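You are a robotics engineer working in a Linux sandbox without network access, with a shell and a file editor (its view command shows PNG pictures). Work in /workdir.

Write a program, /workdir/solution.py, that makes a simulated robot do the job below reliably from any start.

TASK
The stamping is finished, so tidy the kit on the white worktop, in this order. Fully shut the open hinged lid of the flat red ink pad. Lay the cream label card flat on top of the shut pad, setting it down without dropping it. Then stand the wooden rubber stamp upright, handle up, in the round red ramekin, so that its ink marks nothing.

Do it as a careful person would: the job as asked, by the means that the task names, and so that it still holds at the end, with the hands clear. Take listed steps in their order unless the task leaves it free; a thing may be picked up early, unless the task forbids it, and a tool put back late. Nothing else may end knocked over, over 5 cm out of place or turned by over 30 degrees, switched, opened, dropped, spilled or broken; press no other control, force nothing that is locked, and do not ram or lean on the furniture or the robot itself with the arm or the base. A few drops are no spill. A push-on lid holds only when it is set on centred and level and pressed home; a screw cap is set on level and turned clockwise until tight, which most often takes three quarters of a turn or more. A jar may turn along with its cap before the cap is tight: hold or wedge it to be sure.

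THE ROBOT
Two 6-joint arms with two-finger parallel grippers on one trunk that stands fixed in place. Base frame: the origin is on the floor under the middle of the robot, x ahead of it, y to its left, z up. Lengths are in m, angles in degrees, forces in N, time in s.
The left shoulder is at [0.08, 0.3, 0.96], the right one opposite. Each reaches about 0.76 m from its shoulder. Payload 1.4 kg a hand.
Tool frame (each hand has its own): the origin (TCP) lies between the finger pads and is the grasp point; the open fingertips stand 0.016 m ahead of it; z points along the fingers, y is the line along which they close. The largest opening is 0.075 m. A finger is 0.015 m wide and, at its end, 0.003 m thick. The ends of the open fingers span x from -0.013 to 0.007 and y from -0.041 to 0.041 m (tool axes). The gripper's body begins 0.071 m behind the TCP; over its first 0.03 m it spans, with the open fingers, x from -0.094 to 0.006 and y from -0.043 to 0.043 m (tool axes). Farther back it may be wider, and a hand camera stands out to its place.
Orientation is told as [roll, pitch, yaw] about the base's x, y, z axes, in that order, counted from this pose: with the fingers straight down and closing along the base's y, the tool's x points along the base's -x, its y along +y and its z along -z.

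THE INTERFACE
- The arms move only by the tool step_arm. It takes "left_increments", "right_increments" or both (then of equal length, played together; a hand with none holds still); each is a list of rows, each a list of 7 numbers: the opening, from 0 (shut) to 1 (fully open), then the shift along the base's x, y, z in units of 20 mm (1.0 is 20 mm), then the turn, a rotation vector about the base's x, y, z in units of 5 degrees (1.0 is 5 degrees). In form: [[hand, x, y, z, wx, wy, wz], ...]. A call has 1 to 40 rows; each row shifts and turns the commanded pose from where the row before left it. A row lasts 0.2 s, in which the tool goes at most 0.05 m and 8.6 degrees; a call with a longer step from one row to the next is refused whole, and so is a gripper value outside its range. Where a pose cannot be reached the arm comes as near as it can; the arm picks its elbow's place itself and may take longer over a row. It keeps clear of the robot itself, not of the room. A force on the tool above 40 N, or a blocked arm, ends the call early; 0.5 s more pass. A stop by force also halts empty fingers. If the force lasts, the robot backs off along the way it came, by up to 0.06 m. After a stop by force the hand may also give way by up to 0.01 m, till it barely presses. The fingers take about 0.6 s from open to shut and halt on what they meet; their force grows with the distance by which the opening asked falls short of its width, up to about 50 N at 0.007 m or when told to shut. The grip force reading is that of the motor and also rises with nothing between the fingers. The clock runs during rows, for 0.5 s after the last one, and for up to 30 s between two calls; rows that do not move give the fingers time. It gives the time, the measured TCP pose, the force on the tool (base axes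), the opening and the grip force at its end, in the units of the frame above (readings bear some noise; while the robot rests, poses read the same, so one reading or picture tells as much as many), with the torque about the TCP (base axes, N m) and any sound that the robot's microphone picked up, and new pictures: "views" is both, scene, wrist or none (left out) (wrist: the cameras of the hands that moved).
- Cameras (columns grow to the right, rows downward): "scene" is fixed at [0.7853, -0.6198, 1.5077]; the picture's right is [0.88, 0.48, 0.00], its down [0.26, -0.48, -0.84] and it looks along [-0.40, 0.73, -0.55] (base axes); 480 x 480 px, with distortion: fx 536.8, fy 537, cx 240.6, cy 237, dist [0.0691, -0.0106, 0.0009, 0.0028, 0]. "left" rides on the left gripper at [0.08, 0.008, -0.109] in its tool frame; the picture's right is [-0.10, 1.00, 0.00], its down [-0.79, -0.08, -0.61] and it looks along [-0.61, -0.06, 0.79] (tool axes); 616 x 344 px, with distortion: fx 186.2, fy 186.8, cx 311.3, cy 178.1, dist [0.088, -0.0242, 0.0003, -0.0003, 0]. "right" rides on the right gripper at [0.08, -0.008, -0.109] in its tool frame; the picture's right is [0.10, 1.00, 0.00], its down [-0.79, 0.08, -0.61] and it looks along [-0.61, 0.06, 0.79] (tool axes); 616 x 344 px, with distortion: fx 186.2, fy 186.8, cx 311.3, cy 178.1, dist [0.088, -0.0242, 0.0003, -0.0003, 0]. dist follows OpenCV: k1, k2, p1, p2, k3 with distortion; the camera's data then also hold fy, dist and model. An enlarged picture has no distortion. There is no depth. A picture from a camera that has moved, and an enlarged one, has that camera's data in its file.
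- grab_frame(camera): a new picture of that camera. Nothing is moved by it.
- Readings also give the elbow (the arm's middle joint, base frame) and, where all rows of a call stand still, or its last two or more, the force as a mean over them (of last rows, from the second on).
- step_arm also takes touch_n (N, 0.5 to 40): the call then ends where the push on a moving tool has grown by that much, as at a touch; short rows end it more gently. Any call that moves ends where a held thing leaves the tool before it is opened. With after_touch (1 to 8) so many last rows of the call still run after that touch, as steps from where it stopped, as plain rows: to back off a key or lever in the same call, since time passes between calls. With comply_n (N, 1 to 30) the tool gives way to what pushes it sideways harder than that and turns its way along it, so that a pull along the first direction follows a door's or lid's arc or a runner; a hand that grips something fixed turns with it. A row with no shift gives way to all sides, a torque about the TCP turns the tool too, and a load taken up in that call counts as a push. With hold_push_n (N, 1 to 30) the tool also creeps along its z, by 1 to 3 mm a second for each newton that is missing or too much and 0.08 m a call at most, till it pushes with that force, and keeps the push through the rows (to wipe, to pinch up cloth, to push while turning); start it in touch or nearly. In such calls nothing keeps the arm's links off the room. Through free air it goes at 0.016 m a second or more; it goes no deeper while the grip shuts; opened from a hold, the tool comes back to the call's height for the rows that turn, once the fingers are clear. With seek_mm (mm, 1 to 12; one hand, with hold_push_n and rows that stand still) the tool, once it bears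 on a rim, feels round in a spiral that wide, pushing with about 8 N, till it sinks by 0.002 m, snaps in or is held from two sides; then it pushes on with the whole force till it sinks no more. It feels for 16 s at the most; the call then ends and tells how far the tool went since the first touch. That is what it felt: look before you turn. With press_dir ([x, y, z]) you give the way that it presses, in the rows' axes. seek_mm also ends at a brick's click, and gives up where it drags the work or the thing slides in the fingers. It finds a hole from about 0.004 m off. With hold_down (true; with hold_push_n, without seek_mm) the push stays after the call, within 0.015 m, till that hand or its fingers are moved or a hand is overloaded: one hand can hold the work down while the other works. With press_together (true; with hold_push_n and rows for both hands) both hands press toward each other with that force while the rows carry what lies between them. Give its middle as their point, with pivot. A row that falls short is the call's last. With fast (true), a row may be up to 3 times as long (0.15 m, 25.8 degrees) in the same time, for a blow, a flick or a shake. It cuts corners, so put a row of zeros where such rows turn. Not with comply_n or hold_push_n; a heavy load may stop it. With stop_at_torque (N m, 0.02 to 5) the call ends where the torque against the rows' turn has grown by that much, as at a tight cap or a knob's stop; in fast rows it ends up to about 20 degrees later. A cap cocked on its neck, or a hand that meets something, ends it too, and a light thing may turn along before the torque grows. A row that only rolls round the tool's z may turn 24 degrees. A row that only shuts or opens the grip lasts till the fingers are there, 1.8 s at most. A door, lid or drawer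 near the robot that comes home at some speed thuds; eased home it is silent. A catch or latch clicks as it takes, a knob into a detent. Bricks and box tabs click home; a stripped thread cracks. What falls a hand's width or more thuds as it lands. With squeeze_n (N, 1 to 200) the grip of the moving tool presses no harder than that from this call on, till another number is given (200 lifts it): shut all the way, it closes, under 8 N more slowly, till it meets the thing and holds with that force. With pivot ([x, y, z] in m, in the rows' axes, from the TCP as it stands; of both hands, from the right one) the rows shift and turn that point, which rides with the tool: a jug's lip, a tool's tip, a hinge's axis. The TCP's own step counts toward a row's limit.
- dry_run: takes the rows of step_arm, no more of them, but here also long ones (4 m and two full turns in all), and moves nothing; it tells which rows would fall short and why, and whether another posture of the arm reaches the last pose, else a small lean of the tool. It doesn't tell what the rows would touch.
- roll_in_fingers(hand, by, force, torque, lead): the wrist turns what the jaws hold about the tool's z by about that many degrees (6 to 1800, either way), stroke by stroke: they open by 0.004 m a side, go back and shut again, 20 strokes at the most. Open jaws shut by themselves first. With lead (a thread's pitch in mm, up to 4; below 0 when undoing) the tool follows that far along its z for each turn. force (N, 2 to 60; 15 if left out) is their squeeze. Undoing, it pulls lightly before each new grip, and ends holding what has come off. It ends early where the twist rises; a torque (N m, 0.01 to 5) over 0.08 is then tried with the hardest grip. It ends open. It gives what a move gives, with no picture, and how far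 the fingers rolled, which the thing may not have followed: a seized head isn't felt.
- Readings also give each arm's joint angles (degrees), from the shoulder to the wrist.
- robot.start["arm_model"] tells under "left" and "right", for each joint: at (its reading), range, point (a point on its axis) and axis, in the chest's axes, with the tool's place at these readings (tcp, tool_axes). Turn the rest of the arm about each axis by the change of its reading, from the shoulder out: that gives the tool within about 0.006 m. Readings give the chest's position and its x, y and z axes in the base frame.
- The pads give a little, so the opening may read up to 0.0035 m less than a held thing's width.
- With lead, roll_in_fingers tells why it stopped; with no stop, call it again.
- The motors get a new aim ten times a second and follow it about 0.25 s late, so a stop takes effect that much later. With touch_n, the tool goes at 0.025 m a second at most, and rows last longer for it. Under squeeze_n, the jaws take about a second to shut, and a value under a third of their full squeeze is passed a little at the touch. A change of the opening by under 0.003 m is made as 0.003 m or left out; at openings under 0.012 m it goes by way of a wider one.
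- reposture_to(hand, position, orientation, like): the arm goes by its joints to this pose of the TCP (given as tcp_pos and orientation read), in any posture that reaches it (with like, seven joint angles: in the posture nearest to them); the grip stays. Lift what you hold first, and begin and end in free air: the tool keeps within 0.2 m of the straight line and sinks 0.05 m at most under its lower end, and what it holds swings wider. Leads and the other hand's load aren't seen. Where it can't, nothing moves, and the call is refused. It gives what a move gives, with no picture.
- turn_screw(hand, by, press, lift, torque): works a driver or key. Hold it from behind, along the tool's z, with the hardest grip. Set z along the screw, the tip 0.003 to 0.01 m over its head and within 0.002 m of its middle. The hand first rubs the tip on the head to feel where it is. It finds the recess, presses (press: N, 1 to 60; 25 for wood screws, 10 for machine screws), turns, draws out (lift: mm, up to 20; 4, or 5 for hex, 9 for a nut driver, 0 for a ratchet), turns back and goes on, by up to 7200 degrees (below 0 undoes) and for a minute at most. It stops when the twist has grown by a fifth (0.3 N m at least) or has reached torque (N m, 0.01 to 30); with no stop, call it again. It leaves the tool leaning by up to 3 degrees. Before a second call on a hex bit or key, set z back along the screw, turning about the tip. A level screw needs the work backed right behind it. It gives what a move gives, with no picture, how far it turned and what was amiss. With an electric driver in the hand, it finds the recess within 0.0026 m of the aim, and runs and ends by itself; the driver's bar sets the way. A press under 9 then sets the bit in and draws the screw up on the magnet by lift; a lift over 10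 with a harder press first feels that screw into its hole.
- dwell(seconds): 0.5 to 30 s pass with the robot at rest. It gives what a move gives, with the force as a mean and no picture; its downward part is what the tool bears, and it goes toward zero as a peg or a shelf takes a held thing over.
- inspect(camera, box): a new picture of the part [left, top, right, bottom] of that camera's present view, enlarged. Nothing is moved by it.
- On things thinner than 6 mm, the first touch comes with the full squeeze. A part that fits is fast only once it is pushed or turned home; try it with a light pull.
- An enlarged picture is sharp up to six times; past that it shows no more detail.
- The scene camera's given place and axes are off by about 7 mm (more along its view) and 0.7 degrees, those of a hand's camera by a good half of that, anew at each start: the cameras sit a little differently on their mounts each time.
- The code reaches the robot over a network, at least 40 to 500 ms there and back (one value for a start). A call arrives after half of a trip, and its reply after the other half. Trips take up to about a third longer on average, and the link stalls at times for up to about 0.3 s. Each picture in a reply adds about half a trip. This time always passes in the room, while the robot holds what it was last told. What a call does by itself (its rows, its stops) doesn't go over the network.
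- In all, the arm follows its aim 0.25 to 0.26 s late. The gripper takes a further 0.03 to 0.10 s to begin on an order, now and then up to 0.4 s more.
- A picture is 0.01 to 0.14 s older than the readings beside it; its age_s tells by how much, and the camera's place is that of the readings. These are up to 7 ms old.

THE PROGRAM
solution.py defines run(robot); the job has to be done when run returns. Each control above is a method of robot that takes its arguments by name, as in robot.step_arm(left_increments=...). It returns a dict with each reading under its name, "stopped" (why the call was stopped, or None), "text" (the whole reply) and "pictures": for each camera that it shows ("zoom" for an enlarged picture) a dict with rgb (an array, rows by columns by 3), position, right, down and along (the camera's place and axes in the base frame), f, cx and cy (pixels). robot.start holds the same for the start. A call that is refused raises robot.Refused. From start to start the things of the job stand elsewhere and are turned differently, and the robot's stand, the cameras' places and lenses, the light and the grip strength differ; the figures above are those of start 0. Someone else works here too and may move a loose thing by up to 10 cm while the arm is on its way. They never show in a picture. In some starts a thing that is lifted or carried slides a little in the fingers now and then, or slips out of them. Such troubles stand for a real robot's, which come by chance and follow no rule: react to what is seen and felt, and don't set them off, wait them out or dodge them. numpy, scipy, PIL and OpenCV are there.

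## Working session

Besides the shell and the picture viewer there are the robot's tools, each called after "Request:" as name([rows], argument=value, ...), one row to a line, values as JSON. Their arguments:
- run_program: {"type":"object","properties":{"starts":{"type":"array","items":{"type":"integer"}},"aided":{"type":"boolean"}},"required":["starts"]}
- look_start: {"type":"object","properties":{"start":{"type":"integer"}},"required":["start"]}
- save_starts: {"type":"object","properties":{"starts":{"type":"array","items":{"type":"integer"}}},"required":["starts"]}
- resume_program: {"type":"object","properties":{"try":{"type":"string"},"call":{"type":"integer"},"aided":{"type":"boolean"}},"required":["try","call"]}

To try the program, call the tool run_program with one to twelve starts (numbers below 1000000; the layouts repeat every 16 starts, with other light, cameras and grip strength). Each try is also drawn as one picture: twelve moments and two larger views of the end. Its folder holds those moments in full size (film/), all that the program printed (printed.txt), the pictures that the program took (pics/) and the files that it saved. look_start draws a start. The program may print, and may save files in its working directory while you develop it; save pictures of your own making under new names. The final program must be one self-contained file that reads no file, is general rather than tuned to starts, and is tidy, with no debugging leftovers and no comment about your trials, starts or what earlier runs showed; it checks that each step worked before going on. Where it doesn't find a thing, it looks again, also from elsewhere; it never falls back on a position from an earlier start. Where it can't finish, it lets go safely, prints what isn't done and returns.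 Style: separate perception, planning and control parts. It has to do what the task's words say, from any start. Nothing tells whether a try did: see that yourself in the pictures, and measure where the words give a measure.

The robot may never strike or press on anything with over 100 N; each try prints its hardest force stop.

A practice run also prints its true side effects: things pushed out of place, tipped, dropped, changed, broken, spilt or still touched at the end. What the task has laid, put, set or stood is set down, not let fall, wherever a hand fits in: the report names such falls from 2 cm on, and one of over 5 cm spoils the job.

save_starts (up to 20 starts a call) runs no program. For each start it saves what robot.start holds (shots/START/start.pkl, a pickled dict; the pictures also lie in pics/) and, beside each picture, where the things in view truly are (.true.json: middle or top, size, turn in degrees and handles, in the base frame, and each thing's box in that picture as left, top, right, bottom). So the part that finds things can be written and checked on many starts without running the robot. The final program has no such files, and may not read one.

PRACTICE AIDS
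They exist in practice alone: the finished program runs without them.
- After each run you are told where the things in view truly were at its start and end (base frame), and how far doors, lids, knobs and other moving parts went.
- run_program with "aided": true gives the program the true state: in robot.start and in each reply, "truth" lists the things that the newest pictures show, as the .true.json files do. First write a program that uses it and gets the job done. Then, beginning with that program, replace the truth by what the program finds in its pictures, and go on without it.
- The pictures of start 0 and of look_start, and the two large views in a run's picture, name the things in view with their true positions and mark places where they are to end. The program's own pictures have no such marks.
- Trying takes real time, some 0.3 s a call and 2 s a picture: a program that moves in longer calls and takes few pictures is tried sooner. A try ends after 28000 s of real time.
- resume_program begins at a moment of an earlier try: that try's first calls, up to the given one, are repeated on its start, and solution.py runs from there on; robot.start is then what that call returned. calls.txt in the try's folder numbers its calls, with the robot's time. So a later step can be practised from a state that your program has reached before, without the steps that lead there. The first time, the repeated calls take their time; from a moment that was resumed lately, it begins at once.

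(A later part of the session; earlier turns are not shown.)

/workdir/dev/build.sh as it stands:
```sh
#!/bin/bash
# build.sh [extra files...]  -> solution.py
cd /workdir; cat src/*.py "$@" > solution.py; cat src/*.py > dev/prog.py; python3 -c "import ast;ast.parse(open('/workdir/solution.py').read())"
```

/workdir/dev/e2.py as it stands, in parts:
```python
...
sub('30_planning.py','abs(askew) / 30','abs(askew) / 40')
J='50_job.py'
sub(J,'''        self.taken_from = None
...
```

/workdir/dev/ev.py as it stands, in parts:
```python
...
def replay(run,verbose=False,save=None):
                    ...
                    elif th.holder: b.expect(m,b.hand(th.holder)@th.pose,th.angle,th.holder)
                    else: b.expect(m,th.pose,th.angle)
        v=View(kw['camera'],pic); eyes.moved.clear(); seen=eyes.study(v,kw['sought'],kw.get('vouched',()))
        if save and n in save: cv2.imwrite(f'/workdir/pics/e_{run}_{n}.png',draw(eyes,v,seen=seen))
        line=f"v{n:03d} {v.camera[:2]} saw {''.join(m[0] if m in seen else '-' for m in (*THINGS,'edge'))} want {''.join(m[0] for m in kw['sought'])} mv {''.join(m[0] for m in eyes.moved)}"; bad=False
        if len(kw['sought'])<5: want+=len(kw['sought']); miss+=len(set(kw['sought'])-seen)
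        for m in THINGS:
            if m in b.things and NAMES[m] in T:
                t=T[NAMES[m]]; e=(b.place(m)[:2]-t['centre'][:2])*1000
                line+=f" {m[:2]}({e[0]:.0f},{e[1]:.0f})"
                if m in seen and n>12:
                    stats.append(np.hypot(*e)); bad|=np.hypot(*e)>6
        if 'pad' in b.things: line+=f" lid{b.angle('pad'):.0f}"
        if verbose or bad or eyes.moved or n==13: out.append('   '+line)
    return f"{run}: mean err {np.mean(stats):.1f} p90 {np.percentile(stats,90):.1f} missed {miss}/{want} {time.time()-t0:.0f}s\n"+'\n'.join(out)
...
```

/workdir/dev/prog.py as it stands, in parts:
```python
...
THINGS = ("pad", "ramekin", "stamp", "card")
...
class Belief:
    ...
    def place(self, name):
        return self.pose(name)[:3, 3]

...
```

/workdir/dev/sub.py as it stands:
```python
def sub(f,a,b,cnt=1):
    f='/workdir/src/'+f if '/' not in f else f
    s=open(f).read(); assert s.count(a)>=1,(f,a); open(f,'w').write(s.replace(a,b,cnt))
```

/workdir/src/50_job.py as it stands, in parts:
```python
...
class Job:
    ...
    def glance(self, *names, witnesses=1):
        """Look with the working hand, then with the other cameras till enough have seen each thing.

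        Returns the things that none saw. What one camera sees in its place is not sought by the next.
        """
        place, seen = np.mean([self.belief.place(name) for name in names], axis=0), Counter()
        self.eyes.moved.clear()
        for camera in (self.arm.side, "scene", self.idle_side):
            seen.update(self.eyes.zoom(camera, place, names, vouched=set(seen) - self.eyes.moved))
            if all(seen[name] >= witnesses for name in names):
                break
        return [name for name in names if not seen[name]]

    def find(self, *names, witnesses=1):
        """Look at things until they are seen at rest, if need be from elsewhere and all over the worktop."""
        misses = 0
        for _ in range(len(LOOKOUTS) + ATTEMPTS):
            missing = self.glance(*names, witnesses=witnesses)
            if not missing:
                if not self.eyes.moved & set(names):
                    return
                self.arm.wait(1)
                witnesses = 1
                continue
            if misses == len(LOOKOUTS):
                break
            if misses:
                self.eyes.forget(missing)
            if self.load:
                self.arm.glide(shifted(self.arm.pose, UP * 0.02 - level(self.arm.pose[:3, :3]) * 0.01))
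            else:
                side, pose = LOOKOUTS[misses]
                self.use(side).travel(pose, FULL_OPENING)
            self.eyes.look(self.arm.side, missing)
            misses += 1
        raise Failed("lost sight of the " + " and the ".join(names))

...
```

```bash
cd /workdir/dev; export OMP_NUM_THREADS=1 OPENBLAS_NUM_THREADS=1; timeout 570 python3 ev.py 014 2>&1 | cut -c1-120 | grep -v v013
```

```text
014_start100: mean err 3.2 p90 4.4 missed 17/92 26s
   v009 ri saw prsc- want prsce mv s pa(8,1) ra(6,2) st(11,15) ca(6,1) lid93
   v011 le saw prsc- want prsce mv s pa(6,2) ra(4,2) st(3,2) ca(5,1) lid93
   v041 sc saw prsc- want  mv  pa(5,3) ra(3,2) st(2,2) ca(4,1) lid0
   v042 ri saw prsc- want  mv  pa(6,2) ra(3,2) st(2,2) ca(4,1) lid-0
   v114 le saw -rs-- want r mv  pa(-1,1) ra(-1,1) st(-6,-4) ca(12,-2) lid-0
   v140 sc saw pr-c- want  mv c pa(-2,1) ra(-3,1) st(-2,1) ca(-1,1) lid-0
   v167 ri saw -rsc- want sr mv s pa(-3,2) ra(-4,1) st(-7,-4) ca(-2,2) lid-0
014_start101: mean err 2.7 p90 4.4 missed 1/48 16s
   v009 ri saw prsc- want prsce mv s pa(9,2) ra(20,12) st(30,19) ca(11,0) lid92
   v011 le saw prsc- want prsce mv s pa(5,2) ra(5,2) st(6,2) ca(7,1) lid92
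   v070 ri saw prsc- want p mv  pa(-2,-3) ra(-2,-1) st(-2,-1) ca(-5,-10) lid-0
   v072 le saw p-s-- want c mv p pa(1,2) ra(-2,-0) st(-2,-0) ca(-2,-0) lid-0
   v093 le saw -rsc- want r mv  pa(-2,-4) ra(-3,-1) st(-4,-2) ca(-8,5) lid0
   v097 ri saw prsc- want sr mv c pa(-2,-3) ra(-3,-1) st(-4,-2) ca(-3,-3) lid-0
014_start102: mean err 8.1 p90 12.2 missed 10/70 31s
   v015 le saw prs-- want prsce mv  pa(7,-1) ra(8,-2) st(7,-1) ca(6,-1) lid92
   v018 ri saw prsc- want prsce mv  pa(5,-1) ra(6,-2) st(6,-1) ca(4,-1) lid93
   v025 le saw p--c- want p mv  pa(5,-5) ra(6,-5) st(6,-4) ca(3,-4) lid92
   v030 le saw p--c- want p mv  pa(5,-7) ra(6,-5) st(6,-4) ca(2,-3) lid3
   v031 sc saw p--c- want  mv  pa(4,-6) ra(6,-5) st(6,-4) ca(2,-3) lid4
   v032 ri saw prsc- want  mv  pa(3,-5) ra(5,-5) st(5,-4) ca(2,-4) lid4
   v034 le saw pr-c- want p mv  pa(4,-5) ra(5,-5) st(6,-4) ca(2,-4) lid4
   v037 le saw pr-c- want p mv p pa(-3,-4) ra(6,-5) st(6,-4) ca(3,-4) lid6
   v039 le saw pr-c- want p mv  pa(5,-6) ra(6,-5) st(6,-4) ca(2,-4) lid3
   v040 sc saw p--c- want  mv  pa(4,-5) ra(6,-5) st(6,-4) ca(2,-4) lid3
   v041 ri saw prsc- want  mv  pa(4,-5) ra(6,-5) st(6,-4) ca(2,-4) lid4
   v043 le saw p--c- want p mv  pa(4,-5) ra(6,-6) st(6,-4) ca(2,-4) lid4
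   v046 le saw pr-c- want p mv p pa(-2,-4) ra(7,-6) st(7,-4) ca(3,-4) lid6
   v050 le saw pr-c- want p mv  pa(5,-6) ra(6,-6) st(6,-4) ca(3,-4) lid-0
   v051 sc saw pr-c- want  mv  pa(5,-5) ra(6,-6) st(6,-5) ca(3,-4) lid-0
   v052 ri saw prsc- want  mv  pa(5,-5) ra(6,-6) st(6,-5) ca(3,-4) lid-0
   v055 ri saw prsc- want c mv  pa(4,-3) ra(5,-4) st(5,-4) ca(2,-3) lid-0
   v059 ri saw prsc- want c mv p pa(9,-5) ra(5,-5) st(5,-4) ca(0,-3) lid-0
   v064 ri saw -rsc- want c mv  pa(9,-6) ra(4,-6) st(5,-4) ca(-2,-0) lid-0
   v065 sc saw prsc- want  mv p pa(3,-4) ra(5,-4) st(5,-4) ca(1,-1) lid-0
   v066 le saw prsc- want  mv  pa(3,-5) ra(4,-5) st(5,-4) ca(1,-1) lid-0
   v069 le saw p--c- want c mv  pa(4,-6) ra(6,-7) st(6,-5) ca(2,-2) lid-0
   v073 le saw p--c- want c mv  pa(4,-6) ra(6,-6) st(6,-5) ca(2,-2) lid-0
   v078 le saw p--c- want c mv  pa(4,-6) ra(6,-7) st(6,-5) ca(3,-2) lid-0
   v079 sc saw pr-c- want  mv  pa(4,-6) ra(6,-6) st(6,-5) ca(2,-2) lid-0
   v080 ri saw p-s-- want  mv  pa(4,-6) ra(6,-6) st(6,-5) ca(2,-2) lid-0
   v082 le saw p--c- want c mv  pa(5,-6) ra(7,-7) st(7,-6) ca(3,-2) lid-0
   v085 le saw p--c- want c mv  pa(5,-6) ra(7,-7) st(7,-6) ca(2,-1) lid-0
   v091 le saw p--c- want c mv  pa(5,-6) ra(7,-7) st(7,-6) ca(2,-3) lid-0
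   v092 sc saw pr-c- want  mv  pa(5,-6) ra(7,-7) st(7,-6) ca(3,-3) lid-0
   v093 ri saw p-s-- want  mv  pa(5,-6) ra(7,-7) st(7,-6) ca(3,-3) lid-0
   v095 le saw p--c- want c mv  pa(5,-6) ra(7,-7) st(7,-6) ca(3,-3) lid-0
   v101 le saw p--c- want c mv  pa(5,-6) ra(7,-7) st(7,-6) ca(3,-1) lid-0
   v106 le saw p--c- want c mv  pa(5,-6) ra(7,-7) st(7,-6) ca(3,-3) lid-0
   v107 sc saw pr-c- want  mv  pa(5,-6) ra(7,-7) st(7,-6) ca(3,-2) lid-0
   v108 ri saw p-s-- want  mv  pa(5,-6) ra(7,-7) st(7,-6) ca(3,-2) lid-0
   v122 le saw p--c- want p mv  pa(5,-6) ra(6,-7) st(7,-6) ca(6,-1) lid-0
   v123 sc saw p--c- want c mv  pa(5,-9) ra(6,-7) st(7,-6) ca(6,-4) lid0
   v124 ri saw p--c- want c mv  pa(6,-7) ra(6,-7) st(7,-6) ca(4,-9) lid-0
   v126 le saw p--c- want p mv  pa(6,-8) ra(7,-7) st(7,-6) ca(5,-6) lid-0
   v130 le saw p--c- want cp mv  pa(6,-8) ra(7,-7) st(7,-6) ca(6,-5) lid-0
   v131 sc saw pr-c- want cp mv  pa(5,-8) ra(7,-7) st(7,-6) ca(6,-6) lid-0
   v132 sc saw pr-c- want  mv  pa(5,-8) ra(7,-7) st(7,-6) ca(5,-6) lid-0
   v133 ri saw p-sc- want  mv  pa(5,-8) ra(7,-7) st(7,-6) ca(5,-6) lid-0
   v135 le saw prsc- want s mv  pa(6,-8) ra(7,-8) st(8,-6) ca(4,-7) lid-0
   v137 le saw prs-- want s mv  pa(6,-8) ra(8,-8) st(8,-6) ca(4,-7) lid-0
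   v144 le saw -rsc- want r mv  pa(6,-9) ra(7,-8) st(6,-8) ca(2,-6) lid-0
   v146 le saw -rsc- want sr mv  pa(6,-9) ra(8,-8) st(7,-8) ca(2,-6) lid-0
   v147 sc saw pr-c- want sr mv  pa(6,-9) ra(8,-8) st(7,-8) ca(5,-9) lid-0
   v148 ri saw pr-c- want sr mv  pa(6,-9) ra(8,-8) st(7,-8) ca(5,-9) lid-0
   v151 sc saw pr-c- want r mv  pa(6,-9) ra(8,-8) st(14,-9) ca(5,-9) lid-0
   v158 le saw -rs-- want sr mv  pa(6,-9) ra(8,-9) st(15,-10) ca(5,-9) lid-0
   v159 sc saw pr-c- want sr mv  pa(6,-9) ra(8,-9) st(15,-10) ca(5,-9) lid-0
   v160 ri saw pr-c- want sr mv  pa(6,-9) ra(8,-9) st(15,-10) ca(5,-9) lid-0
   v164 le saw -rs-- want sr mv  pa(6,-9) ra(8,-9) st(14,-10) ca(5,-9) lid-0
   v166 le saw pr--- want sr mv  pa(6,-9) ra(8,-9) st(14,-11) ca(5,-9) lid-0
   v167 sc saw pr-c- want sr mv  pa(6,-9) ra(8,-9) st(14,-11) ca(5,-9) lid-0
   v168 ri saw pr-c- want sr mv  pa(6,-9) ra(8,-9) st(14,-11) ca(5,-9) lid-0
   v170 le saw pr--- want sr mv  pa(6,-9) ra(8,-9) st(13,-10) ca(5,-9) lid-0
   v171 sc saw pr-c- want sr mv  pa(6,-9) ra(8,-9) st(14,-10) ca(5,-9) lid-0
   v172 ri saw pr-c- want sr mv  pa(6,-9) ra(8,-9) st(14,-10) ca(5,-9) lid-0
   v176 le saw -rs-- want sr mv  pa(7,-9) ra(8,-9) st(8,-9) ca(6,-10) lid-0
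   v177 sc saw prsc- want sr mv  pa(6,-9) ra(8,-9) st(9,-10) ca(6,-9) lid-0
   v178 ri saw prsc- want sr mv  pa(6,-9) ra(8,-9) st(8,-10) ca(5,-10) lid-0
   v180 sc saw prsc- want  mv  pa(7,-9) ra(8,-9) st(9,-9) ca(5,-10) lid-0
   v181 ri saw prsc- want  mv  pa(7,-9) ra(8,-9) st(9,-9) ca(5,-10) lid-0
   v182 le saw prsc- want pc mv  pa(6,-9) ra(8,-9) st(8,-10) ca(5,-9) lid-0
   v183 le saw prsc- want sr mv  pa(6,-9) ra(8,-9) st(8,-10) ca(5,-9) lid-0
014_start103: mean err 4.2 p90 5.2 missed 10/82 23s
   v042 sc saw p-s-- want  mv  pa(6,2) ra(4,-1) st(4,-0) ca(4,-0) lid0
   v124 ri saw -rsc- want sr mv s pa(5,1) ra(4,-2) st(1,-6) ca(3,0) lid0
   v132 ri saw -rsc- want sr mv s pa(5,1) ra(4,-1) st(9,6) ca(3,1) lid0
014_start107: mean err 2.1 p90 3.2 missed 76/87 32s
   v011 le saw prsc- want prsce mv c pa(2,-3) ra(5,-4) st(4,-2) ca(-3,-2) lid93
   v036 ri saw -rsc- want c mv rc pa(4,-1) ra(6,10) st(3,0) ca(-9,2) lid0
   v038 ri saw -r-c- want c mv c pa(4,-0) ra(7,11) st(3,0) ca(-7,0) lid0
   v040 ri saw -r-c- want c mv  pa(4,-0) ra(7,13) st(3,0) ca(-8,1) lid0
014_start109: mean err 4.6 p90 5.3 missed 4/50 21s
   v052 le saw prsc- want c mv s pa(5,-0) ra(5,-2) st(0,-8) ca(6,-0) lid0
   v079 sc saw p--c- want c mv  pa(5,-2) ra(4,-2) st(5,-2) ca(5,-4) lid0
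   v100 le saw -rsc- want s mv  pa(4,-2) ra(3,-3) st(4,-2) ca(5,-5) lid0
   v108 le saw -rs-- want sr mv  pa(4,-2) ra(3,-3) st(12,-2) ca(4,-6) lid0
   v110 ri saw prsc- want sr mv s pa(4,-2) ra(3,-3) st(1,-4) ca(4,-1) lid0
014_start110: mean err 3.9 p90 5.2 missed 0/50 19s
   v009 ri saw prs-- want prsce mv p pa(-6,171) ra(0,-1) st(2,-0) ca(-2,1) lid0
   v011 le saw p-sc- want prsce mv p pa(1,-1) ra(2,-1) st(3,-1) ca(-0,0) lid94
   v040 ri saw prsc- want c mv c pa(4,-1) ra(4,-1) st(4,-1) ca(4,-2) lid-0
   v088 le saw p--c- want cp mv p pa(11,-0) ra(4,-2) st(5,-2) ca(7,-0) lid-0
   v089 sc saw pr-c- want cp mv  pa(6,-1) ra(4,-2) st(5,-2) ca(3,-1) lid-0
   v105 le saw prsc- want r mv c pa(5,-1) ra(4,-2) st(0,-1) ca(5,-1) lid-0
014_start112: mean err 7.9 p90 9.0 missed 9/54 21s
   v011 le saw prsc- want prsce mv c pa(-1,-7) ra(-2,-7) st(0,-5) ca(-0,-6) lid93
   v015 le saw -rs-- want prsce mv  pa(4,-5) ra(4,-5) st(5,-5) ca(4,-5) lid93
   v018 ri saw prsc- want prsce mv  pa(6,-4) ra(6,-4) st(6,-4) ca(6,-4) lid93
   v020 ri saw prsce want prsce mv  pa(7,-1) ra(5,-1) st(6,-2) ca(8,-2) lid93
   v023 le saw pr--- want prsce mv  pa(7,-1) ra(6,-2) st(7,-3) ca(8,-2) lid93
   v024 sc saw pr-c- want  mv  pa(7,-3) ra(6,-3) st(7,-3) ca(7,-3) lid93
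   v025 ri saw prsc- want  mv  pa(7,-1) ra(6,-1) st(7,-2) ca(8,-1) lid93
   v027 le saw p---- want p mv  pa(7,-1) ra(7,-2) st(8,-2) ca(8,-1) lid93
   v028 sc saw pr--- want p mv  pa(6,-2) ra(7,-3) st(8,-3) ca(8,-2) lid93
   v030 le saw p---- want p mv  pa(6,-2) ra(6,-3) st(7,-3) ca(8,-2) lid93
   v033 le saw p---- want p mv  pa(8,-2) ra(6,-3) st(7,-3) ca(8,-2) lid4
   v034 sc saw pr-c- want  mv  pa(7,-2) ra(7,-3) st(8,-3) ca(8,-2) lid4
   v035 ri saw prsc- want  mv  pa(8,-2) ra(7,-3) st(8,-3) ca(8,-2) lid3
   v037 le saw p---- want p mv  pa(7,-2) ra(7,-3) st(8,-3) ca(8,-2) lid4
   v044 le saw p---- want p mv  pa(7,-2) ra(7,-3) st(8,-3) ca(8,-2) lid4
   v048 le saw p---- want p mv  pa(5,-4) ra(7,-2) st(8,-2) ca(8,-2) lid2
   v049 sc saw pr-c- want  mv  pa(7,-1) ra(7,-2) st(8,-2) ca(8,-2) lid-0
   v050 ri saw prsc- want  mv  pa(7,-1) ra(7,-2) st(8,-2) ca(8,-2) lid-0
   v052 le saw p--c- want c mv  pa(7,-1) ra(7,-2) st(7,-2) ca(7,-2) lid-0
   v057 le saw p--c- want c mv  pa(8,-1) ra(7,-2) st(8,-2) ca(7,-2) lid-0
   v061 le saw pr-c- want c mv  pa(8,-1) ra(7,-2) st(8,-2) ca(7,-2) lid-0
   v062 sc saw pr--- want  mv  pa(8,-1) ra(8,-2) st(8,-2) ca(7,-2) lid-0
   v063 ri saw prsc- want  mv  pa(8,-0) ra(7,-2) st(8,-2) ca(8,-1) lid-0
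   v065 le saw p--c- want c mv  pa(8,-1) ra(8,-2) st(8,-2) ca(8,-1) lid-0
   v072 le saw p--c- want p mv  pa(8,-1) ra(7,-2) st(8,-2) ca(1,0) lid-0
   v074 ri saw pr--- want c mv  pa(8,-1) ra(7,-2) st(8,-2) ca(1,-0) lid-0
   v076 le saw p--c- want p mv  pa(8,-1) ra(8,-2) st(8,-2) ca(2,1) lid-0
   v080 le saw p--c- want cp mv  pa(12,-0) ra(8,-3) st(8,-3) ca(12,0) lid-0
   v081 sc saw ---c- want cp mv c pa(12,-0) ra(8,-3) st(8,-3) ca(8,-3) lid-0
   v082 ri saw -r-c- want cp mv  pa(12,-0) ra(8,-3) st(8,-3) ca(8,-2) lid-0
   v084 le saw p---- want cp mv  pa(12,-1) ra(8,-3) st(8,-3) ca(9,-1) lid-0
   v085 sc saw ---c- want cp mv  pa(12,-1) ra(8,-3) st(8,-3) ca(8,-2) lid-0
   v086 sc saw ---c- want  mv  pa(12,-1) ra(8,-3) st(8,-3) ca(8,-1) lid-0
   v087 ri saw -rsc- want  mv  pa(12,-1) ra(8,-3) st(8,-3) ca(8,-1) lid-0
   v089 le saw prsc- want s mv  pa(11,-1) ra(7,-2) st(8,-2) ca(8,0) lid-0
   v093 le saw prs-- want s mv  pa(11,-1) ra(8,-2) st(8,-3) ca(9,1) lid-0
   v100 le saw prsc- want r mv  pa(11,-1) ra(7,-2) st(7,-4) ca(9,1) lid-0
   v102 le saw prsc- want sr mv  pa(11,-1) ra(8,-2) st(7,-4) ca(9,1) lid-0
   v103 sc saw prs-- want sr mv s pa(10,-1) ra(7,-2) st(7,-5) ca(9,1) lid-0
   v104 ri saw prsc- want sr mv  pa(10,-1) ra(7,-3) st(6,-6) ca(9,0) lid-0
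   v107 le saw prsc- want sr mv  pa(10,-1) ra(7,-3) st(7,-3) ca(9,0) lid-0
   v110 le saw prsc- want sr mv  pa(10,-1) ra(7,-2) st(7,-3) ca(9,0) lid-0
   v114 le saw pr-c- want sr mv  pa(10,-1) ra(7,-2) st(8,-3) ca(9,0) lid-0
   v115 sc saw -r--- want sr mv  pa(10,-1) ra(7,-3) st(8,-3) ca(8,0) lid-0
   v116 ri saw pr-c- want sr mv  pa(9,-1) ra(7,-3) st(7,-3) ca(8,-0) lid-0
   v120 le saw -rsc- want sr mv  pa(9,-1) ra(7,-3) st(8,-2) ca(8,-0) lid-0
   v121 sc saw -rs-- want sr mv  pa(9,-1) ra(7,-3) st(7,-3) ca(8,-0) lid-0
   v122 ri saw prsc- want sr mv  pa(9,-1) ra(7,-3) st(7,-3) ca(8,-1) lid-0
   v124 sc saw prsc- want  mv  pa(9,-1) ra(7,-3) st(7,-3) ca(5,-3) lid-0
   v125 ri saw prsc- want  mv  pa(9,-1) ra(7,-3) st(7,-3) ca(6,-3) lid-0
   v126 le saw prsc- want pc mv  pa(8,-1) ra(6,-3) st(7,-2) ca(7,-2) lid-0
   v127 le saw prsc- want sr mv  pa(8,-1) ra(6,-3) st(7,-2) ca(7,-1) lid-0
014_start3: mean err 2.1 p90 3.2 missed 6/53 19s
   v071 sc saw prsc- want  mv p pa(-1,-1) ra(-0,-0) st(0,0) ca(-3,0) lid-0
   v082 sc saw p--c- want c mv p pa(-3,-0) ra(0,0) st(0,1) ca(-5,2) lid0
   v086 le saw p--c- want p mv  pa(-1,-0) ra(0,0) st(1,1) ca(-8,2) lid0
   v139 le saw prsc- want pc mv c pa(-2,0) ra(-2,-0) st(-2,0) ca(-2,0) lid-0
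014_start9: mean err 3.2 p90 4.5 missed 4/51 18s
   v014 sc saw prsce want  mv  pa(4,0) ra(6,1) st(5,2) ca(2,-0) lid93
   v015 ri saw prsc- want  mv  pa(4,1) ra(6,1) st(5,2) ca(2,0) lid93
   v075 le saw p-sce want p mv  pa(1,6) ra(3,2) st(2,3) ca(-3,5) lid-0
   v076 sc saw p-sce want c mv p pa(1,1) ra(3,2) st(2,3) ca(1,3) lid-0
   v100 le saw prsc- want r mv  pa(0,3) ra(2,2) st(1,2) ca(-0,7) lid-0
   v103 le saw prsc- want sr mv  pa(0,3) ra(2,2) st(-0,1) ca(-0,7) lid-0
```

```bash
cd /workdir/dev; python3 - <<'E'
from sub import sub
sub('/workdir/dev/ev.py',"""t=T[NAMES[m]]; e=(b.place(m)[:2]-t['centre'][:2])*1000""","""t=T[NAMES[m]]; e=(b.place(m)[:2]-t['centre'][:2]-np.median([b.place(o)[:2]-T[NAMES[o]]['centre'][:2] for o in THINGS if o in b.things and NAMES[o] in T],axis=0))*1000""")
sub('/workdir/dev/ev.py',"if verbose or bad or eyes.moved or n==13:","if verbose or bad and '-b' in sys.argv:")
E
sed -E "s/ (pa|ca)\([^)]*\)//g; s/ +/ /g; s/, /,/g" /tmp/mock/log.txt | sed -n '/put_stamp 97/,/put_stamp 117/p' | cut -c1-150
```

```text
== put_stamp 97
 98 112s l glide tip[433,275,114] err[-0.0,0.0,-0.0] w29.7 T ra(631,271,0,y-73,t0) st(423,277,69,y176,t0) lid0
 99 116s l glide tip[640,270,114] err[0.0,0.1,-0.0] w29.7 T ra(631,271,0,y-73,t0) st(630,271,68,y177,t0) lid0
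 v100 le saw -rs-- want r moved E ra(629,270,-0,y-14,t0) st(628,271,67,y-3,t0) lid0.0 e379
 101 117s l glide tip[640,270,109] err[0.0,0.0,0.0] w29.7 T ra(631,271,0,y-73,t0) st(630,271,64,y177,t0) lid0
 101 117s l settle tip[640,270,109] err[0.0,0.0,0.0] w29.7 T ra(631,271,0,y-73,t0) st(630,271,64,y177,t0) lid0
 v102 le saw -rs-- want sr moved E ra(629,270,-0,y-14,t0) st(629,270,64,y-3,t0) lid0.0 e379
 v103 sc saw -rs-- want sr moved E ra(629,270,-0,y-14,t0) st(629,270,64,y-3,t0) lid0.0 e379
 v104 ri saw -rsc- want sr moved E ra(629,270,-0,y-14,t0) st(629,271,64,y-3,t0) lid0.0 e379
 105 118s l glide tip[640,270,99] err[0.0,0.0,0.0] w29.7 T ra(631,271,0,y-73,t0) st(631,271,54,y177,t0) lid0
 105 118s l settle tip[640,270,99] err[0.0,0.0,0.0] w29.7 T ra(631,271,0,y-73,t0) st(631,271,54,y177,t0) lid0
 v106 le saw -rs-- want sr moved E ra(629,270,-0,y-14,t0) st(629,270,54,y-3,t0) lid0.0 e379
 107 119s l glide tip[640,270,81] err[0.0,0.0,0.0] w29.7 T ra(631,271,0,y-73,t0) st(631,271,36,y177,t0) lid0
 107 119s l settle tip[640,270,81] err[0.0,0.0,0.0] w29.7 T ra(631,271,0,y-73,t0) st(631,271,36,y177,t0) lid0
 v108 le saw -rs-- want sr moved E ra(629,270,-0,y-14,t0) st(629,270,36,y-3,t0) lid0.0 e379
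 109 121s l glide tip[640,270,61] err[0.0,0.0,0.0] w29.7 T ra(631,271,0,y-73,t0) st(631,271,16,y177,t0) lid0
 109 121s l settle tip[640,270,61] err[0.0,0.0,0.0] w29.7 T ra(631,271,0,y-73,t0) st(631,271,16,y177,t0) lid0
 v110 le saw -rs-- want sr moved s E ra(629,270,-0,y-14,t0) st(615,272,18,y4,t14) lid0.0 e379
== put_stamp 110
 111 123s l glide tip[640,270,120] err[0.0,0.0,-0.0] w29.7 T ra(631,271,0,y-73,t0) st(631,271,75,y177,t0) lid0
 112 124s l glide tip[644,269,117] err[-0.0,-0.0,0.0] w29.7 T ra(631,271,0,y-73,t0) st(645,270,71,y177,t14) lid0
 v113 sc saw -rs-- want r moved s E ra(629,270,-0,y-14,t0) st(644,271,70,y-2,t14) lid0.0 e379
 114 125s l glide tip[632,269,111] err[0.0,0.0,-0.0] w29.7 T ra(631,271,0,y-73,t0) st(631,269,65,y177,t14) lid0
 114 125s l settle tip[632,269,111] err[0.0,0.0,-0.0] w29.7 T ra(631,271,0,y-73,t0) st(631,269,65,y177,t14) lid0
 v115 le saw -rs-- want sr moved E ra(629,270,-0,y-14,t0) st(629,269,65,y-3,t13) lid0.0 e379
 v116 sc saw -rs-- want sr moved E ra(629,270,-0,y-14,t0) st(630,269,65,y-3,t14) lid0.0 e379
 v117 ri saw -rsc- want sr moved E ra(629,270,-0,y-14,t0) st(630,269,65,y-3,t14) lid0.0 e379
== put_stamp 117
```

```bash
cd /workdir/dev; export OMP_NUM_THREADS=1 OPENBLAS_NUM_THREADS=1; python3 - <<'E'
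from sub import sub
sub('50_job.py','''        Returns the things that none saw. What one camera sees in its place is not sought by the next.
''','''        Returns the things that none saw. A thing seen in its place is not sought by the next camera;
        one seen elsewhere takes a witness more.
''')
sub('50_job.py','if all(seen[name] >= witnesses for name in names):','if all(seen[name] >= max(1, witnesses + (name in self.eyes.moved)) for name in names):')
sub('50_job.py','''                witnesses = 1
''','''                witnesses = 0
''')
E
./build.sh dev/hook.py; timeout 550 python3 mock.py 11 5 2>&1 | tail -20
```

```text
Done: the pad is shut, the card lies on it and the stamp stands in the ramekin.
tip14 press26 drag35 drag50 pinch63 put74 grasp86 put97 put112 put119 put134 put141 put156 put163 put178 put185 put200 put207 put222 put229 put244 put251 review272 calls 279 sim 215s real 43s
   card [-9.  1. 18.] stamp [-0.  0.  8.] lid 0
Done: the pad is shut, the card lies on it and the stamp stands in the ramekin.
tip14 press26 drag35 drag46 pinch56 put67 grasp79 put90 review111 calls 120 sim 115s real 19s
   card [-9. -3. 18.] stamp [-0. -0.  8.] lid 0
```

Request:
run_program(starts=[9,107,200,201,202,203,204,205,206,207], aided=true)

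```text
start 9: the program ran to its end; ended at 247 s after 167 calls; force stops 0; side effects: none; picture: runs/018_start9/film.png
truly, at the start (base frame, m): ink pad lid middle [0.521, 0.083, 0.955], turned to 92.2 degrees (shut 0.0, open 180.0); label card middle [0.538, -0.025, 0.911], turned 38.0 degrees; ink pad middle [0.526, 0.125, 0.917], turned 174.0 degrees; rubber stamp middle [0.414, 0.187, 0.949], turned 179.0 degrees; ramekin middle [0.467, 0.304, 0.933], turned -135.0 degrees; dish cloth middle [0.536, -0.281, 0.911], its own corners [[0.381, -0.122, 0.911], [0.378, -0.425, 0.911], [0.682, -0.433, 0.911], [0.684, -0.131, 0.911]], 100% lying open; sponge middle [0.54, -0.495, 0.926]; top drawer middle [0.624, 0.017, 0.786], slid to 0.0 (shut 0.0, open 0.475)
truly, at the end (base frame, m): ink pad lid middle [0.594, 0.111, 0.925], turned to -0.0 degrees (shut 0.0, open 180.0); label card middle [0.588, 0.09, 0.929], turned -19.0 degrees; ink pad middle [0.593, 0.11, 0.917], turned 160.0 degrees; rubber stamp middle [0.471, 0.304, 0.957], turned -164.0 degrees; ramekin middle [0.467, 0.304, 0.933], turned -135.0 degrees; dish cloth middle [0.536, -0.281, 0.911], its own corners [[0.381, -0.122, 0.911], [0.378, -0.425, 0.911], [0.682, -0.433, 0.911], [0.684, -0.131, 0.911]], 100% lying open
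truly, parts that move: ink pad lid turns from 0 (shut) to 180 (open) degrees: 92.2 at the start, -0 to 92.2 on the way, -0 at the end; top drawer slides from 0 (shut) to 475 (open) mm: 0 at the start, 0 to 0 on the way, 0 at the end; kettle switch turns from 0 (shut) to 14 (open) degrees: 0 at the start, 0 to 0 on the way, 0 at the end; second drawer slides from 0 (shut) to 475 (open) mm: 0 at the start, 0 to 0 on the way, 0 at the end; kettle lid turns from 0 (shut) to 82 (open) degrees: -0 at the start, -0 to -0 on the way, -0 at the end; third drawer slides from 0 (shut) to 475 (open) mm: 0 at the start, 0 to 0 on the way, 0 at the end
Done: the pad is shut, the card lies on it and the stamp stands in the ramekin.
tip13 press25 tip32 press46 drag59 drag76 pinch95 put108 grasp126 put138 review160 calls 167 sim 247s real 350s

start 107: the program ran to its end; ended at 186 s after 143 calls; force stops 1, the hardest at 40 N; side effects: none; picture: runs/018_start107/film.png
truly, at the start (base frame, m): ink pad lid middle [0.467, 0.101, 0.955], turned to 92.2 degrees (shut 0.0, open 180.0); label card middle [0.551, -0.039, 0.911], turned 153.0 degrees; ink pad middle [0.426, 0.114, 0.917], turned -106.0 degrees; rubber stamp middle [0.423, 0.277, 0.949], turned 176.0 degrees; ramekin middle [0.631, 0.271, 0.933], turned -73.0 degrees; dish cloth middle [0.536, -0.281, 0.911], its own corners [[0.381, -0.122, 0.911], [0.378, -0.425, 0.911], [0.682, -0.433, 0.911], [0.684, -0.131, 0.911]], 100% lying open; sponge middle [0.54, -0.495, 0.926]; top drawer middle [0.624, 0.017, 0.786], slid to 0.0 (shut 0.0, open 0.475)
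truly, at the end (base frame, m): ink pad lid middle [0.426, 0.114, 0.925], turned to 0.0 degrees (shut 0.0, open 180.0); label card middle [0.432, 0.12, 0.928], turned -124.0 degrees; ink pad middle [0.427, 0.114, 0.917], turned -106.0 degrees; rubber stamp middle [0.633, 0.271, 0.957], turned 176.0 degrees; ramekin middle [0.631, 0.271, 0.933], turned -73.0 degrees; dish cloth middle [0.536, -0.281, 0.911], its own corners [[0.381, -0.122, 0.911], [0.378, -0.425, 0.911], [0.682, -0.433, 0.911], [0.684, -0.131, 0.911]], 100% lying open
truly, parts that move: ink pad lid turns from 0 (shut) to 180 (open) degrees: 92.2 at the start, -0 to 92.2 on the way, 0 at the end; top drawer slides from 0 (shut) to 475 (open) mm: 0 at the start, 0 to 0 on the way, 0 at the end; second drawer slides from 0 (shut) to 475 (open) mm: 0 at the start, 0 to 0 on the way, 0 at the end; kettle switch turns from 0 (shut) to 14 (open) degrees: 0 at the start, 0 to 0 on the way, 0 at the end; kettle lid turns from 0 (shut) to 82 (open) degrees: -0 at the start, -0 to -0 on the way, -0 at the end; third drawer slides from 0 (shut) to 475 (open) mm: 0 at the start, 0 to 0 on the way, 0 at the end
Done: the pad is shut, the card lies on it and the stamp stands in the ramekin.
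tip13 press25 drag36 drag54 pinch69 put82 grasp94 put108 review136 calls 143 sim 186s real 248s

start 200: the program ran to its end; ended at 242 s after 163 calls; force stops 0; side effects: none; picture: runs/018_start200/film.png
truly, at the start (base frame, m): ink pad lid middle [0.602, 0.378, 0.955], turned to 92.2 degrees (shut 0.0, open 180.0); label card middle [0.461, 0.109, 0.911], turned 106.0 degrees; ink pad middle [0.592, 0.337, 0.917], turned -13.0 degrees; rubber stamp middle [0.368, 0.494, 0.949], turned 121.0 degrees; ramekin middle [0.479, 0.487, 0.933], turned 173.0 degrees; sponge middle [0.49, -0.345, 0.926]; top drawer middle [0.574, 0.167, 0.786], slid to 0.0 (shut 0.0, open 0.475); kraft soap box middle [0.71, 0.28, 0.926], turned -90.0 degrees; dish cloth middle [0.486, -0.131, 0.911], its own corners [[0.331, 0.028, 0.911], [0.328, -0.275, 0.911], [0.632, -0.283, 0.911], [0.634, 0.019, 0.911]], 100% lying open; kraft soap box middle [0.71, 0.43, 0.926], turned -90.0 degrees
truly, at the end (base frame, m): ink pad lid middle [0.591, 0.34, 0.925], turned to 0.0 degrees (shut 0.0, open 180.0); label card middle [0.595, 0.356, 0.928], turned 164.0 degrees; ink pad middle [0.591, 0.341, 0.917], turned -11.0 degrees; rubber stamp middle [0.482, 0.487, 0.957], turned 112.0 degrees; ramekin middle [0.479, 0.487, 0.933], turned 173.0 degrees; dish cloth middle [0.486, -0.131, 0.911], its own corners [[0.331, 0.028, 0.911], [0.328, -0.275, 0.911], [0.632, -0.283, 0.911], [0.634, 0.019, 0.911]], 100% lying open; sponge middle [0.49, -0.345, 0.926]
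truly, parts that move: ink pad lid turns from 0 (shut) to 180 (open) degrees: 92.2 at the start, -0 to 92.2 on the way, 0 at the end; top drawer slides from 0 (shut) to 475 (open) mm: 0 at the start, 0 to 0 on the way, 0 at the end; kettle switch turns from 0 (shut) to 14 (open) degrees: 0 at the start, 0 to 0 on the way, 0 at the end; second drawer slides from 0 (shut) to 475 (open) mm: 0 at the start, 0 to 0 on the way, 0 at the end
Done: the pad is shut, the card lies on it and the stamp stands in the ramekin.
tip11 press23 drag33 drag40 drag57 drag71 pinch86 put95 grasp120 put135 review156 calls 163 sim 242s real 352s

start 201: the program ran to its end; ended at 224 s after 169 calls; force stops 0; side effects: none; picture: runs/018_start201/film.png
truly, at the start (base frame, m): ink pad lid middle [0.521, 0.083, 0.955], turned to 92.2 degrees (shut 0.0, open 180.0); label card middle [0.538, -0.025, 0.911], turned 38.0 degrees; ink pad middle [0.526, 0.125, 0.917], turned 174.0 degrees; rubber stamp middle [0.414, 0.187, 0.949], turned 179.0 degrees; ramekin middle [0.467, 0.304, 0.933], turned -135.0 degrees; dish cloth middle [0.536, -0.281, 0.911], its own corners [[0.381, -0.122, 0.911], [0.378, -0.425, 0.911], [0.682, -0.433, 0.911], [0.684, -0.131, 0.911]], 100% lying open; sponge middle [0.54, -0.495, 0.926]; top drawer middle [0.624, 0.017, 0.786], slid to 0.0 (shut 0.0, open 0.475)
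truly, at the end (base frame, m): ink pad lid middle [0.528, 0.125, 0.925], turned to 0.0 degrees (shut 0.0, open 180.0); label card middle [0.535, 0.108, 0.928], turned 4.0 degrees; ink pad middle [0.528, 0.124, 0.917], turned 174.0 degrees; rubber stamp middle [0.469, 0.305, 0.957], turned -162.0 degrees; ramekin middle [0.467, 0.304, 0.933], turned -135.0 degrees; dish cloth middle [0.536, -0.281, 0.911], its own corners [[0.381, -0.122, 0.911], [0.378, -0.425, 0.911], [0.682, -0.433, 0.911], [0.684, -0.131, 0.911]], 100% lying open
truly, parts that move: ink pad lid turns from 0 (shut) to 180 (open) degrees: 92.2 at the start, -0 to 92.2 on the way, 0 at the end; top drawer slides from 0 (shut) to 475 (open) mm: 0 at the start, 0 to 0 on the way, 0 at the end; kettle switch turns from 0 (shut) to 14 (open) degrees: 0 at the start, 0 to 0 on the way, 0 at the end; second drawer slides from 0 (shut) to 475 (open) mm: 0 at the start, 0 to 0 on the way, 0 at the end; kettle lid turns from 0 (shut) to 82 (open) degrees: -0 at the start, -0 to -0 on the way, -0 at the end; third drawer slides from 0 (shut) to 475 (open) mm: 0 at the start, 0 to 0 on the way, 0 at the end
Done: the pad is shut, the card lies on it and the stamp stands in the ramekin.
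tip23 press35 drag46 drag64 pinch79 put88 grasp106 put118 put135 put142 review162 calls 169 sim 224s real 345s

start 202: the program ran to its end; ended at 162 s after 119 calls; force stops 0; side effects: none; picture: runs/018_start202/film.png
truly, at the start (base frame, m): ink pad lid middle [0.615, 0.185, 0.955], turned to 92.2 degrees (shut 0.0, open 180.0); label card middle [0.437, 0.064, 0.911], turned -145.0 degrees; ink pad middle [0.609, 0.143, 0.917], turned -8.0 degrees; rubber stamp middle [0.423, 0.186, 0.949], turned 69.0 degrees; ramekin middle [0.474, 0.387, 0.933], turned 100.0 degrees; dish cloth middle [0.536, -0.231, 0.911], its own corners [[0.381, -0.072, 0.911], [0.378, -0.375, 0.911], [0.682, -0.383, 0.911], [0.684, -0.081, 0.911]], 100% lying open; sponge middle [0.54, -0.445, 0.926]; top drawer middle [0.624, 0.067, 0.786], slid to 0.0 (shut 0.0, open 0.475)
truly, at the end (base frame, m): ink pad lid middle [0.575, 0.085, 0.925], turned to 0.0 degrees (shut 0.0, open 180.0); label card middle [0.586, 0.099, 0.928], turned 167.0 degrees; ink pad middle [0.575, 0.086, 0.917], turned -10.0 degrees; rubber stamp middle [0.476, 0.388, 0.957], turned 99.0 degrees; ramekin middle [0.474, 0.387, 0.933], turned 101.0 degrees; dish cloth middle [0.536, -0.231, 0.911], its own corners [[0.381, -0.072, 0.911], [0.378, -0.375, 0.911], [0.682, -0.383, 0.911], [0.684, -0.081, 0.911]], 100% lying open; sponge middle [0.54, -0.445, 0.926]
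truly, parts that move: ink pad lid turns from 0 (shut) to 180 (open) degrees: 92.2 at the start, -0 to 92.2 on the way, 0 at the end; top drawer slides from 0 (shut) to 475 (open) mm: 0 at the start, 0 to 0 on the way, 0 at the end; second drawer slides from 0 (shut) to 475 (open) mm: 0 at the start, 0 to 0 on the way, 0 at the end; kettle switch turns from 0 (shut) to 14 (open) degrees: 0 at the start, 0 to 0 on the way, 0 at the end
Done: the pad is shut, the card lies on it and the stamp stands in the ramekin.
tip13 press25 press35 drag46 pinch58 put67 grasp81 put93 review112 calls 119 sim 162s real 242s

start 203: the program ran to its end; ended at 240 s after 141 calls; force stops 0; side effects: none; picture: runs/018_start203/film.png
truly, at the start (base frame, m): ink pad lid middle [0.467, 0.101, 0.955], turned to 92.2 degrees (shut 0.0, open 180.0); label card middle [0.551, -0.039, 0.911], turned 153.0 degrees; ink pad middle [0.426, 0.114, 0.917], turned -106.0 degrees; rubber stamp middle [0.423, 0.277, 0.949], turned 176.0 degrees; ramekin middle [0.631, 0.271, 0.933], turned -73.0 degrees; dish cloth middle [0.536, -0.281, 0.911], its own corners [[0.381, -0.122, 0.911], [0.378, -0.425, 0.911], [0.682, -0.433, 0.911], [0.684, -0.131, 0.911]], 100% lying open; sponge middle [0.54, -0.495, 0.926]; top drawer middle [0.624, 0.017, 0.786], slid to 0.0 (shut 0.0, open 0.475)
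truly, at the end (base frame, m): ink pad lid middle [0.425, 0.115, 0.925], turned to 0.0 degrees (shut 0.0, open 180.0); label card middle [0.433, 0.116, 0.928], turned -123.0 degrees; ink pad middle [0.426, 0.114, 0.917], turned -106.0 degrees; rubber stamp middle [0.634, 0.273, 0.957], turned 177.0 degrees; ramekin middle [0.631, 0.271, 0.933], turned -73.0 degrees; dish cloth middle [0.536, -0.281, 0.911], its own corners [[0.381, -0.122, 0.911], [0.378, -0.425, 0.911], [0.682, -0.433, 0.911], [0.684, -0.131, 0.911]], 100% lying open
truly, parts that move: ink pad lid turns from 0 (shut) to 180 (open) degrees: 92.2 at the start, -0 to 92.2 on the way, 0 at the end; top drawer slides from 0 (shut) to 475 (open) mm: 0 at the start, 0 to 0 on the way, 0 at the end; second drawer slides from 0 (shut) to 475 (open) mm: 0 at the start, 0 to 0 on the way, 0 at the end; kettle switch turns from 0 (shut) to 14 (open) degrees: 0 at the start, 0 to 0 on the way, 0 at the end; kettle lid turns from 0 (shut) to 82 (open) degrees: -0 at the start, -0 to -0 on the way, -0 at the end; third drawer slides from 0 (shut) to 475 (open) mm: 0 at the start, 0 to 0 on the way, 0 at the end
Done: the pad is shut, the card lies on it and the stamp stands in the ramekin.
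tip13 press25 drag35 drag51 pinch68 put80 grasp98 put112 review134 calls 141 sim 240s real 332s

start 204: the program ran to its end; ended at 686 s after 400 calls; force stops 0; side effects: none; picture: runs/018_start204/film.png
truly, at the start (base frame, m): ink pad lid middle [0.616, -0.081, 0.955], turned to 92.2 degrees (shut 0.0, open 180.0); label card middle [0.451, -0.013, 0.911], turned 110.0 degrees; ink pad middle [0.602, -0.041, 0.917], turned -160.0 degrees; rubber stamp middle [0.47, 0.35, 0.949], turned -9.0 degrees; ramekin middle [0.63, 0.209, 0.933], turned -162.0 degrees; dish cloth middle [0.536, -0.281, 0.911], its own corners [[0.381, -0.122, 0.911], [0.378, -0.425, 0.911], [0.682, -0.433, 0.911], [0.684, -0.131, 0.911]], 100% lying open; sponge middle [0.54, -0.495, 0.926]; top drawer middle [0.624, 0.017, 0.786], slid to 0.0 (shut 0.0, open 0.475)
truly, at the end (base frame, m): ink pad lid middle [0.603, -0.043, 0.925], turned to -0.0 degrees (shut 0.0, open 180.0); label card middle [0.609, -0.047, 0.928], turned 164.0 degrees; ink pad middle [0.603, -0.044, 0.917], turned -160.0 degrees; rubber stamp middle [0.632, 0.207, 0.957], turned -26.0 degrees; ramekin middle [0.63, 0.209, 0.933], turned -162.0 degrees; dish cloth middle [0.536, -0.281, 0.911], its own corners [[0.381, -0.122, 0.911], [0.378, -0.425, 0.911], [0.682, -0.433, 0.911], [0.684, -0.131, 0.911]], 100% lying open
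truly, parts that move: ink pad lid turns from 0 (shut) to 180 (open) degrees: 92.2 at the start, -0 to 92.2 on the way, -0 at the end; top drawer slides from 0 (shut) to 475 (open) mm: 0 at the start, 0 to 0 on the way, 0 at the end; kettle switch turns from 0 (shut) to 14 (open) degrees: 0 at the start, 0 to 0 on the way, 0 at the end; kettle lid turns from 0 (shut) to 82 (open) degrees: -0 at the start, -0 to -0 on the way, -0 at the end; second drawer slides from 0 (shut) to 475 (open) mm: 0 at the start, 0 to 0 on the way, 0 at the end
Done: the pad is shut, the card lies on it and the stamp stands in the ramekin.
tip21 press33 drag46 pinch61 pinch82 pinch102 pinch125 pinch145 pinch165 pinch185 pinch205 pinch225 pinch245 pinch268 pinch288 pinch308 pinch328 put343 grasp357 put368 review393 calls 400 sim 686s real 975s

start 205: the program ran to its end; ended at 156 s after 130 calls; force stops 0; side effects: none; picture: runs/018_start205/film.png
truly, at the start (base frame, m): ink pad lid middle [0.425, 0.248, 0.955], turned to 92.2 degrees (shut 0.0, open 180.0); label card middle [0.525, 0.096, 0.911], turned 122.0 degrees; ink pad middle [0.422, 0.205, 0.917], turned -4.0 degrees; rubber stamp middle [0.445, 0.391, 0.949], turned 54.0 degrees; ramekin middle [0.57, 0.323, 0.933], turned -109.0 degrees; sponge middle [0.49, -0.445, 0.926]; dish cloth middle [0.486, -0.231, 0.911], its own corners [[0.331, -0.072, 0.911], [0.328, -0.375, 0.911], [0.632, -0.383, 0.911], [0.634, -0.081, 0.911]], 100% lying open; kraft soap box middle [0.71, 0.33, 0.926], turned -90.0 degrees; top drawer middle [0.574, 0.067, 0.786], slid to 0.0 (shut 0.0, open 0.475); kraft soap box middle [0.71, 0.18, 0.926], turned -90.0 degrees
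truly, at the end (base frame, m): ink pad lid middle [0.423, 0.204, 0.925], turned to -0.0 degrees (shut 0.0, open 180.0); label card middle [0.428, 0.217, 0.928], turned 166.0 degrees; ink pad middle [0.423, 0.205, 0.917], turned -4.0 degrees; rubber stamp middle [0.571, 0.322, 0.957], turned 44.0 degrees; ramekin middle [0.57, 0.323, 0.933], turned -109.0 degrees; dish cloth middle [0.486, -0.231, 0.911], its own corners [[0.331, -0.072, 0.911], [0.328, -0.375, 0.911], [0.632, -0.383, 0.911], [0.634, -0.081, 0.911]], 100% lying open; sponge middle [0.49, -0.445, 0.926]
truly, parts that move: ink pad lid turns from 0 (shut) to 180 (open) degrees: 92.2 at the start, -0 to 92.2 on the way, -0 at the end; top drawer slides from 0 (shut) to 475 (open) mm: 0 at the start, 0 to 0 on the way, 0 at the end; kettle switch turns from 0 (shut) to 14 (open) degrees: 0 at the start, 0 to 0 on the way, 0 at the end; second drawer slides from 0 (shut) to 475 (open) mm: 0 at the start, 0 to 0 on the way, 0 at the end; third drawer slides from 0 (shut) to 475 (open) mm: 0 at the start, 0 to 0 on the way, 0 at the end
Done: the pad is shut, the card lies on it and the stamp stands in the ramekin.
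tip11 press23 drag32 drag43 pinch54 put68 grasp84 put97 review122 calls 130 sim 156s real 251s

start 206: the program ran to its end; ended at 224 s after 142 calls; force stops 0; side effects: none; picture: runs/018_start206/film.png
truly, at the start (base frame, m): ink pad lid middle [0.608, 0.028, 0.955], turned to 92.2 degrees (shut 0.0, open 180.0); label card middle [0.541, -0.049, 0.911], turned -142.0 degrees; ink pad middle [0.611, 0.07, 0.917], turned 176.0 degrees; rubber stamp middle [0.481, 0.311, 0.949], turned 128.0 degrees; ramekin middle [0.593, 0.222, 0.933], turned -136.0 degrees; dish cloth middle [0.536, -0.281, 0.911], its own corners [[0.381, -0.122, 0.911], [0.378, -0.425, 0.911], [0.682, -0.433, 0.911], [0.684, -0.131, 0.911]], 100% lying open; sponge middle [0.54, -0.495, 0.926]; top drawer middle [0.624, 0.017, 0.786], slid to 0.0 (shut 0.0, open 0.475)
truly, at the end (base frame, m): ink pad lid middle [0.61, 0.064, 0.925], turned to -0.0 degrees (shut 0.0, open 180.0); label card middle [0.616, 0.045, 0.928], turned -176.0 degrees; ink pad middle [0.61, 0.063, 0.917], turned 176.0 degrees; rubber stamp middle [0.594, 0.221, 0.957], turned 118.0 degrees; ramekin middle [0.593, 0.222, 0.933], turned -136.0 degrees; dish cloth middle [0.536, -0.281, 0.911], its own corners [[0.381, -0.122, 0.911], [0.378, -0.425, 0.911], [0.682, -0.433, 0.911], [0.684, -0.131, 0.911]], 100% lying open
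truly, parts that move: ink pad lid turns from 0 (shut) to 180 (open) degrees: 92.2 at the start, -0 to 92.2 on the way, -0 at the end; top drawer slides from 0 (shut) to 475 (open) mm: 0 at the start, 0 to 0 on the way, 0 at the end; kettle switch turns from 0 (shut) to 14 (open) degrees: 0 at the start, 0 to 0 on the way, 0 at the end; second drawer slides from 0 (shut) to 475 (open) mm: 0 at the start, 0 to 0 on the way, 0 at the end; kettle lid turns from 0 (shut) to 82 (open) degrees: -0 at the start, -0 to -0 on the way, -0 at the end
Done: the pad is shut, the card lies on it and the stamp stands in the ramekin.
tip23 press35 drag45 drag56 pinch73 put86 grasp102 put113 review135 calls 142 sim 224s real 327s

start 207: the program ran to its end; ended at 222 s after 148 calls; force stops 0; side effects: none; picture: runs/018_start207/film.png
truly, at the start (base frame, m): ink pad lid middle [0.539, 0.154, 0.955], turned to 92.2 degrees (shut 0.0, open 180.0); label card middle [0.461, -0.052, 0.911], turned -100.0 degrees; ink pad middle [0.573, 0.127, 0.917], turned 51.0 degrees; rubber stamp middle [0.488, 0.342, 0.949], turned -147.0 degrees; ramekin middle [0.644, 0.288, 0.933], turned -29.0 degrees; dish cloth middle [0.536, -0.281, 0.911], its own corners [[0.381, -0.122, 0.911], [0.378, -0.425, 0.911], [0.682, -0.433, 0.911], [0.684, -0.131, 0.911]], 100% lying open; sponge middle [0.54, -0.495, 0.926]; top drawer middle [0.624, 0.017, 0.786], slid to 0.0 (shut 0.0, open 0.475)
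truly, at the end (base frame, m): ink pad lid middle [0.573, 0.059, 0.925], turned to 0.0 degrees (shut 0.0, open 180.0); label card middle [0.574, 0.062, 0.928], turned -134.0 degrees; ink pad middle [0.573, 0.06, 0.917], turned 39.0 degrees; rubber stamp middle [0.645, 0.288, 0.957], turned -153.0 degrees; ramekin middle [0.644, 0.288, 0.933], turned -29.0 degrees; dish cloth middle [0.536, -0.281, 0.911], its own corners [[0.381, -0.122, 0.911], [0.378, -0.425, 0.911], [0.682, -0.433, 0.911], [0.684, -0.131, 0.911]], 100% lying open
truly, parts that move: ink pad lid turns from 0 (shut) to 180 (open) degrees: 92.2 at the start, 0 to 93.2 on the way, 0 at the end; top drawer slides from 0 (shut) to 475 (open) mm: 0 at the start, 0 to 0 on the way, 0 at the end; second drawer slides from 0 (shut) to 475 (open) mm: 0 at the start, 0 to 0 on the way, 0 at the end; kettle switch turns from 0 (shut) to 14 (open) degrees: 0 at the start, 0 to 0 on the way, 0 at the end
Done: the pad is shut, the card lies on it and the stamp stands in the ramekin.
tip13 tip25 press36 drag47 drag62 pinch74 put84 grasp100 put111 review141 calls 148 sim 222s real 327s
```

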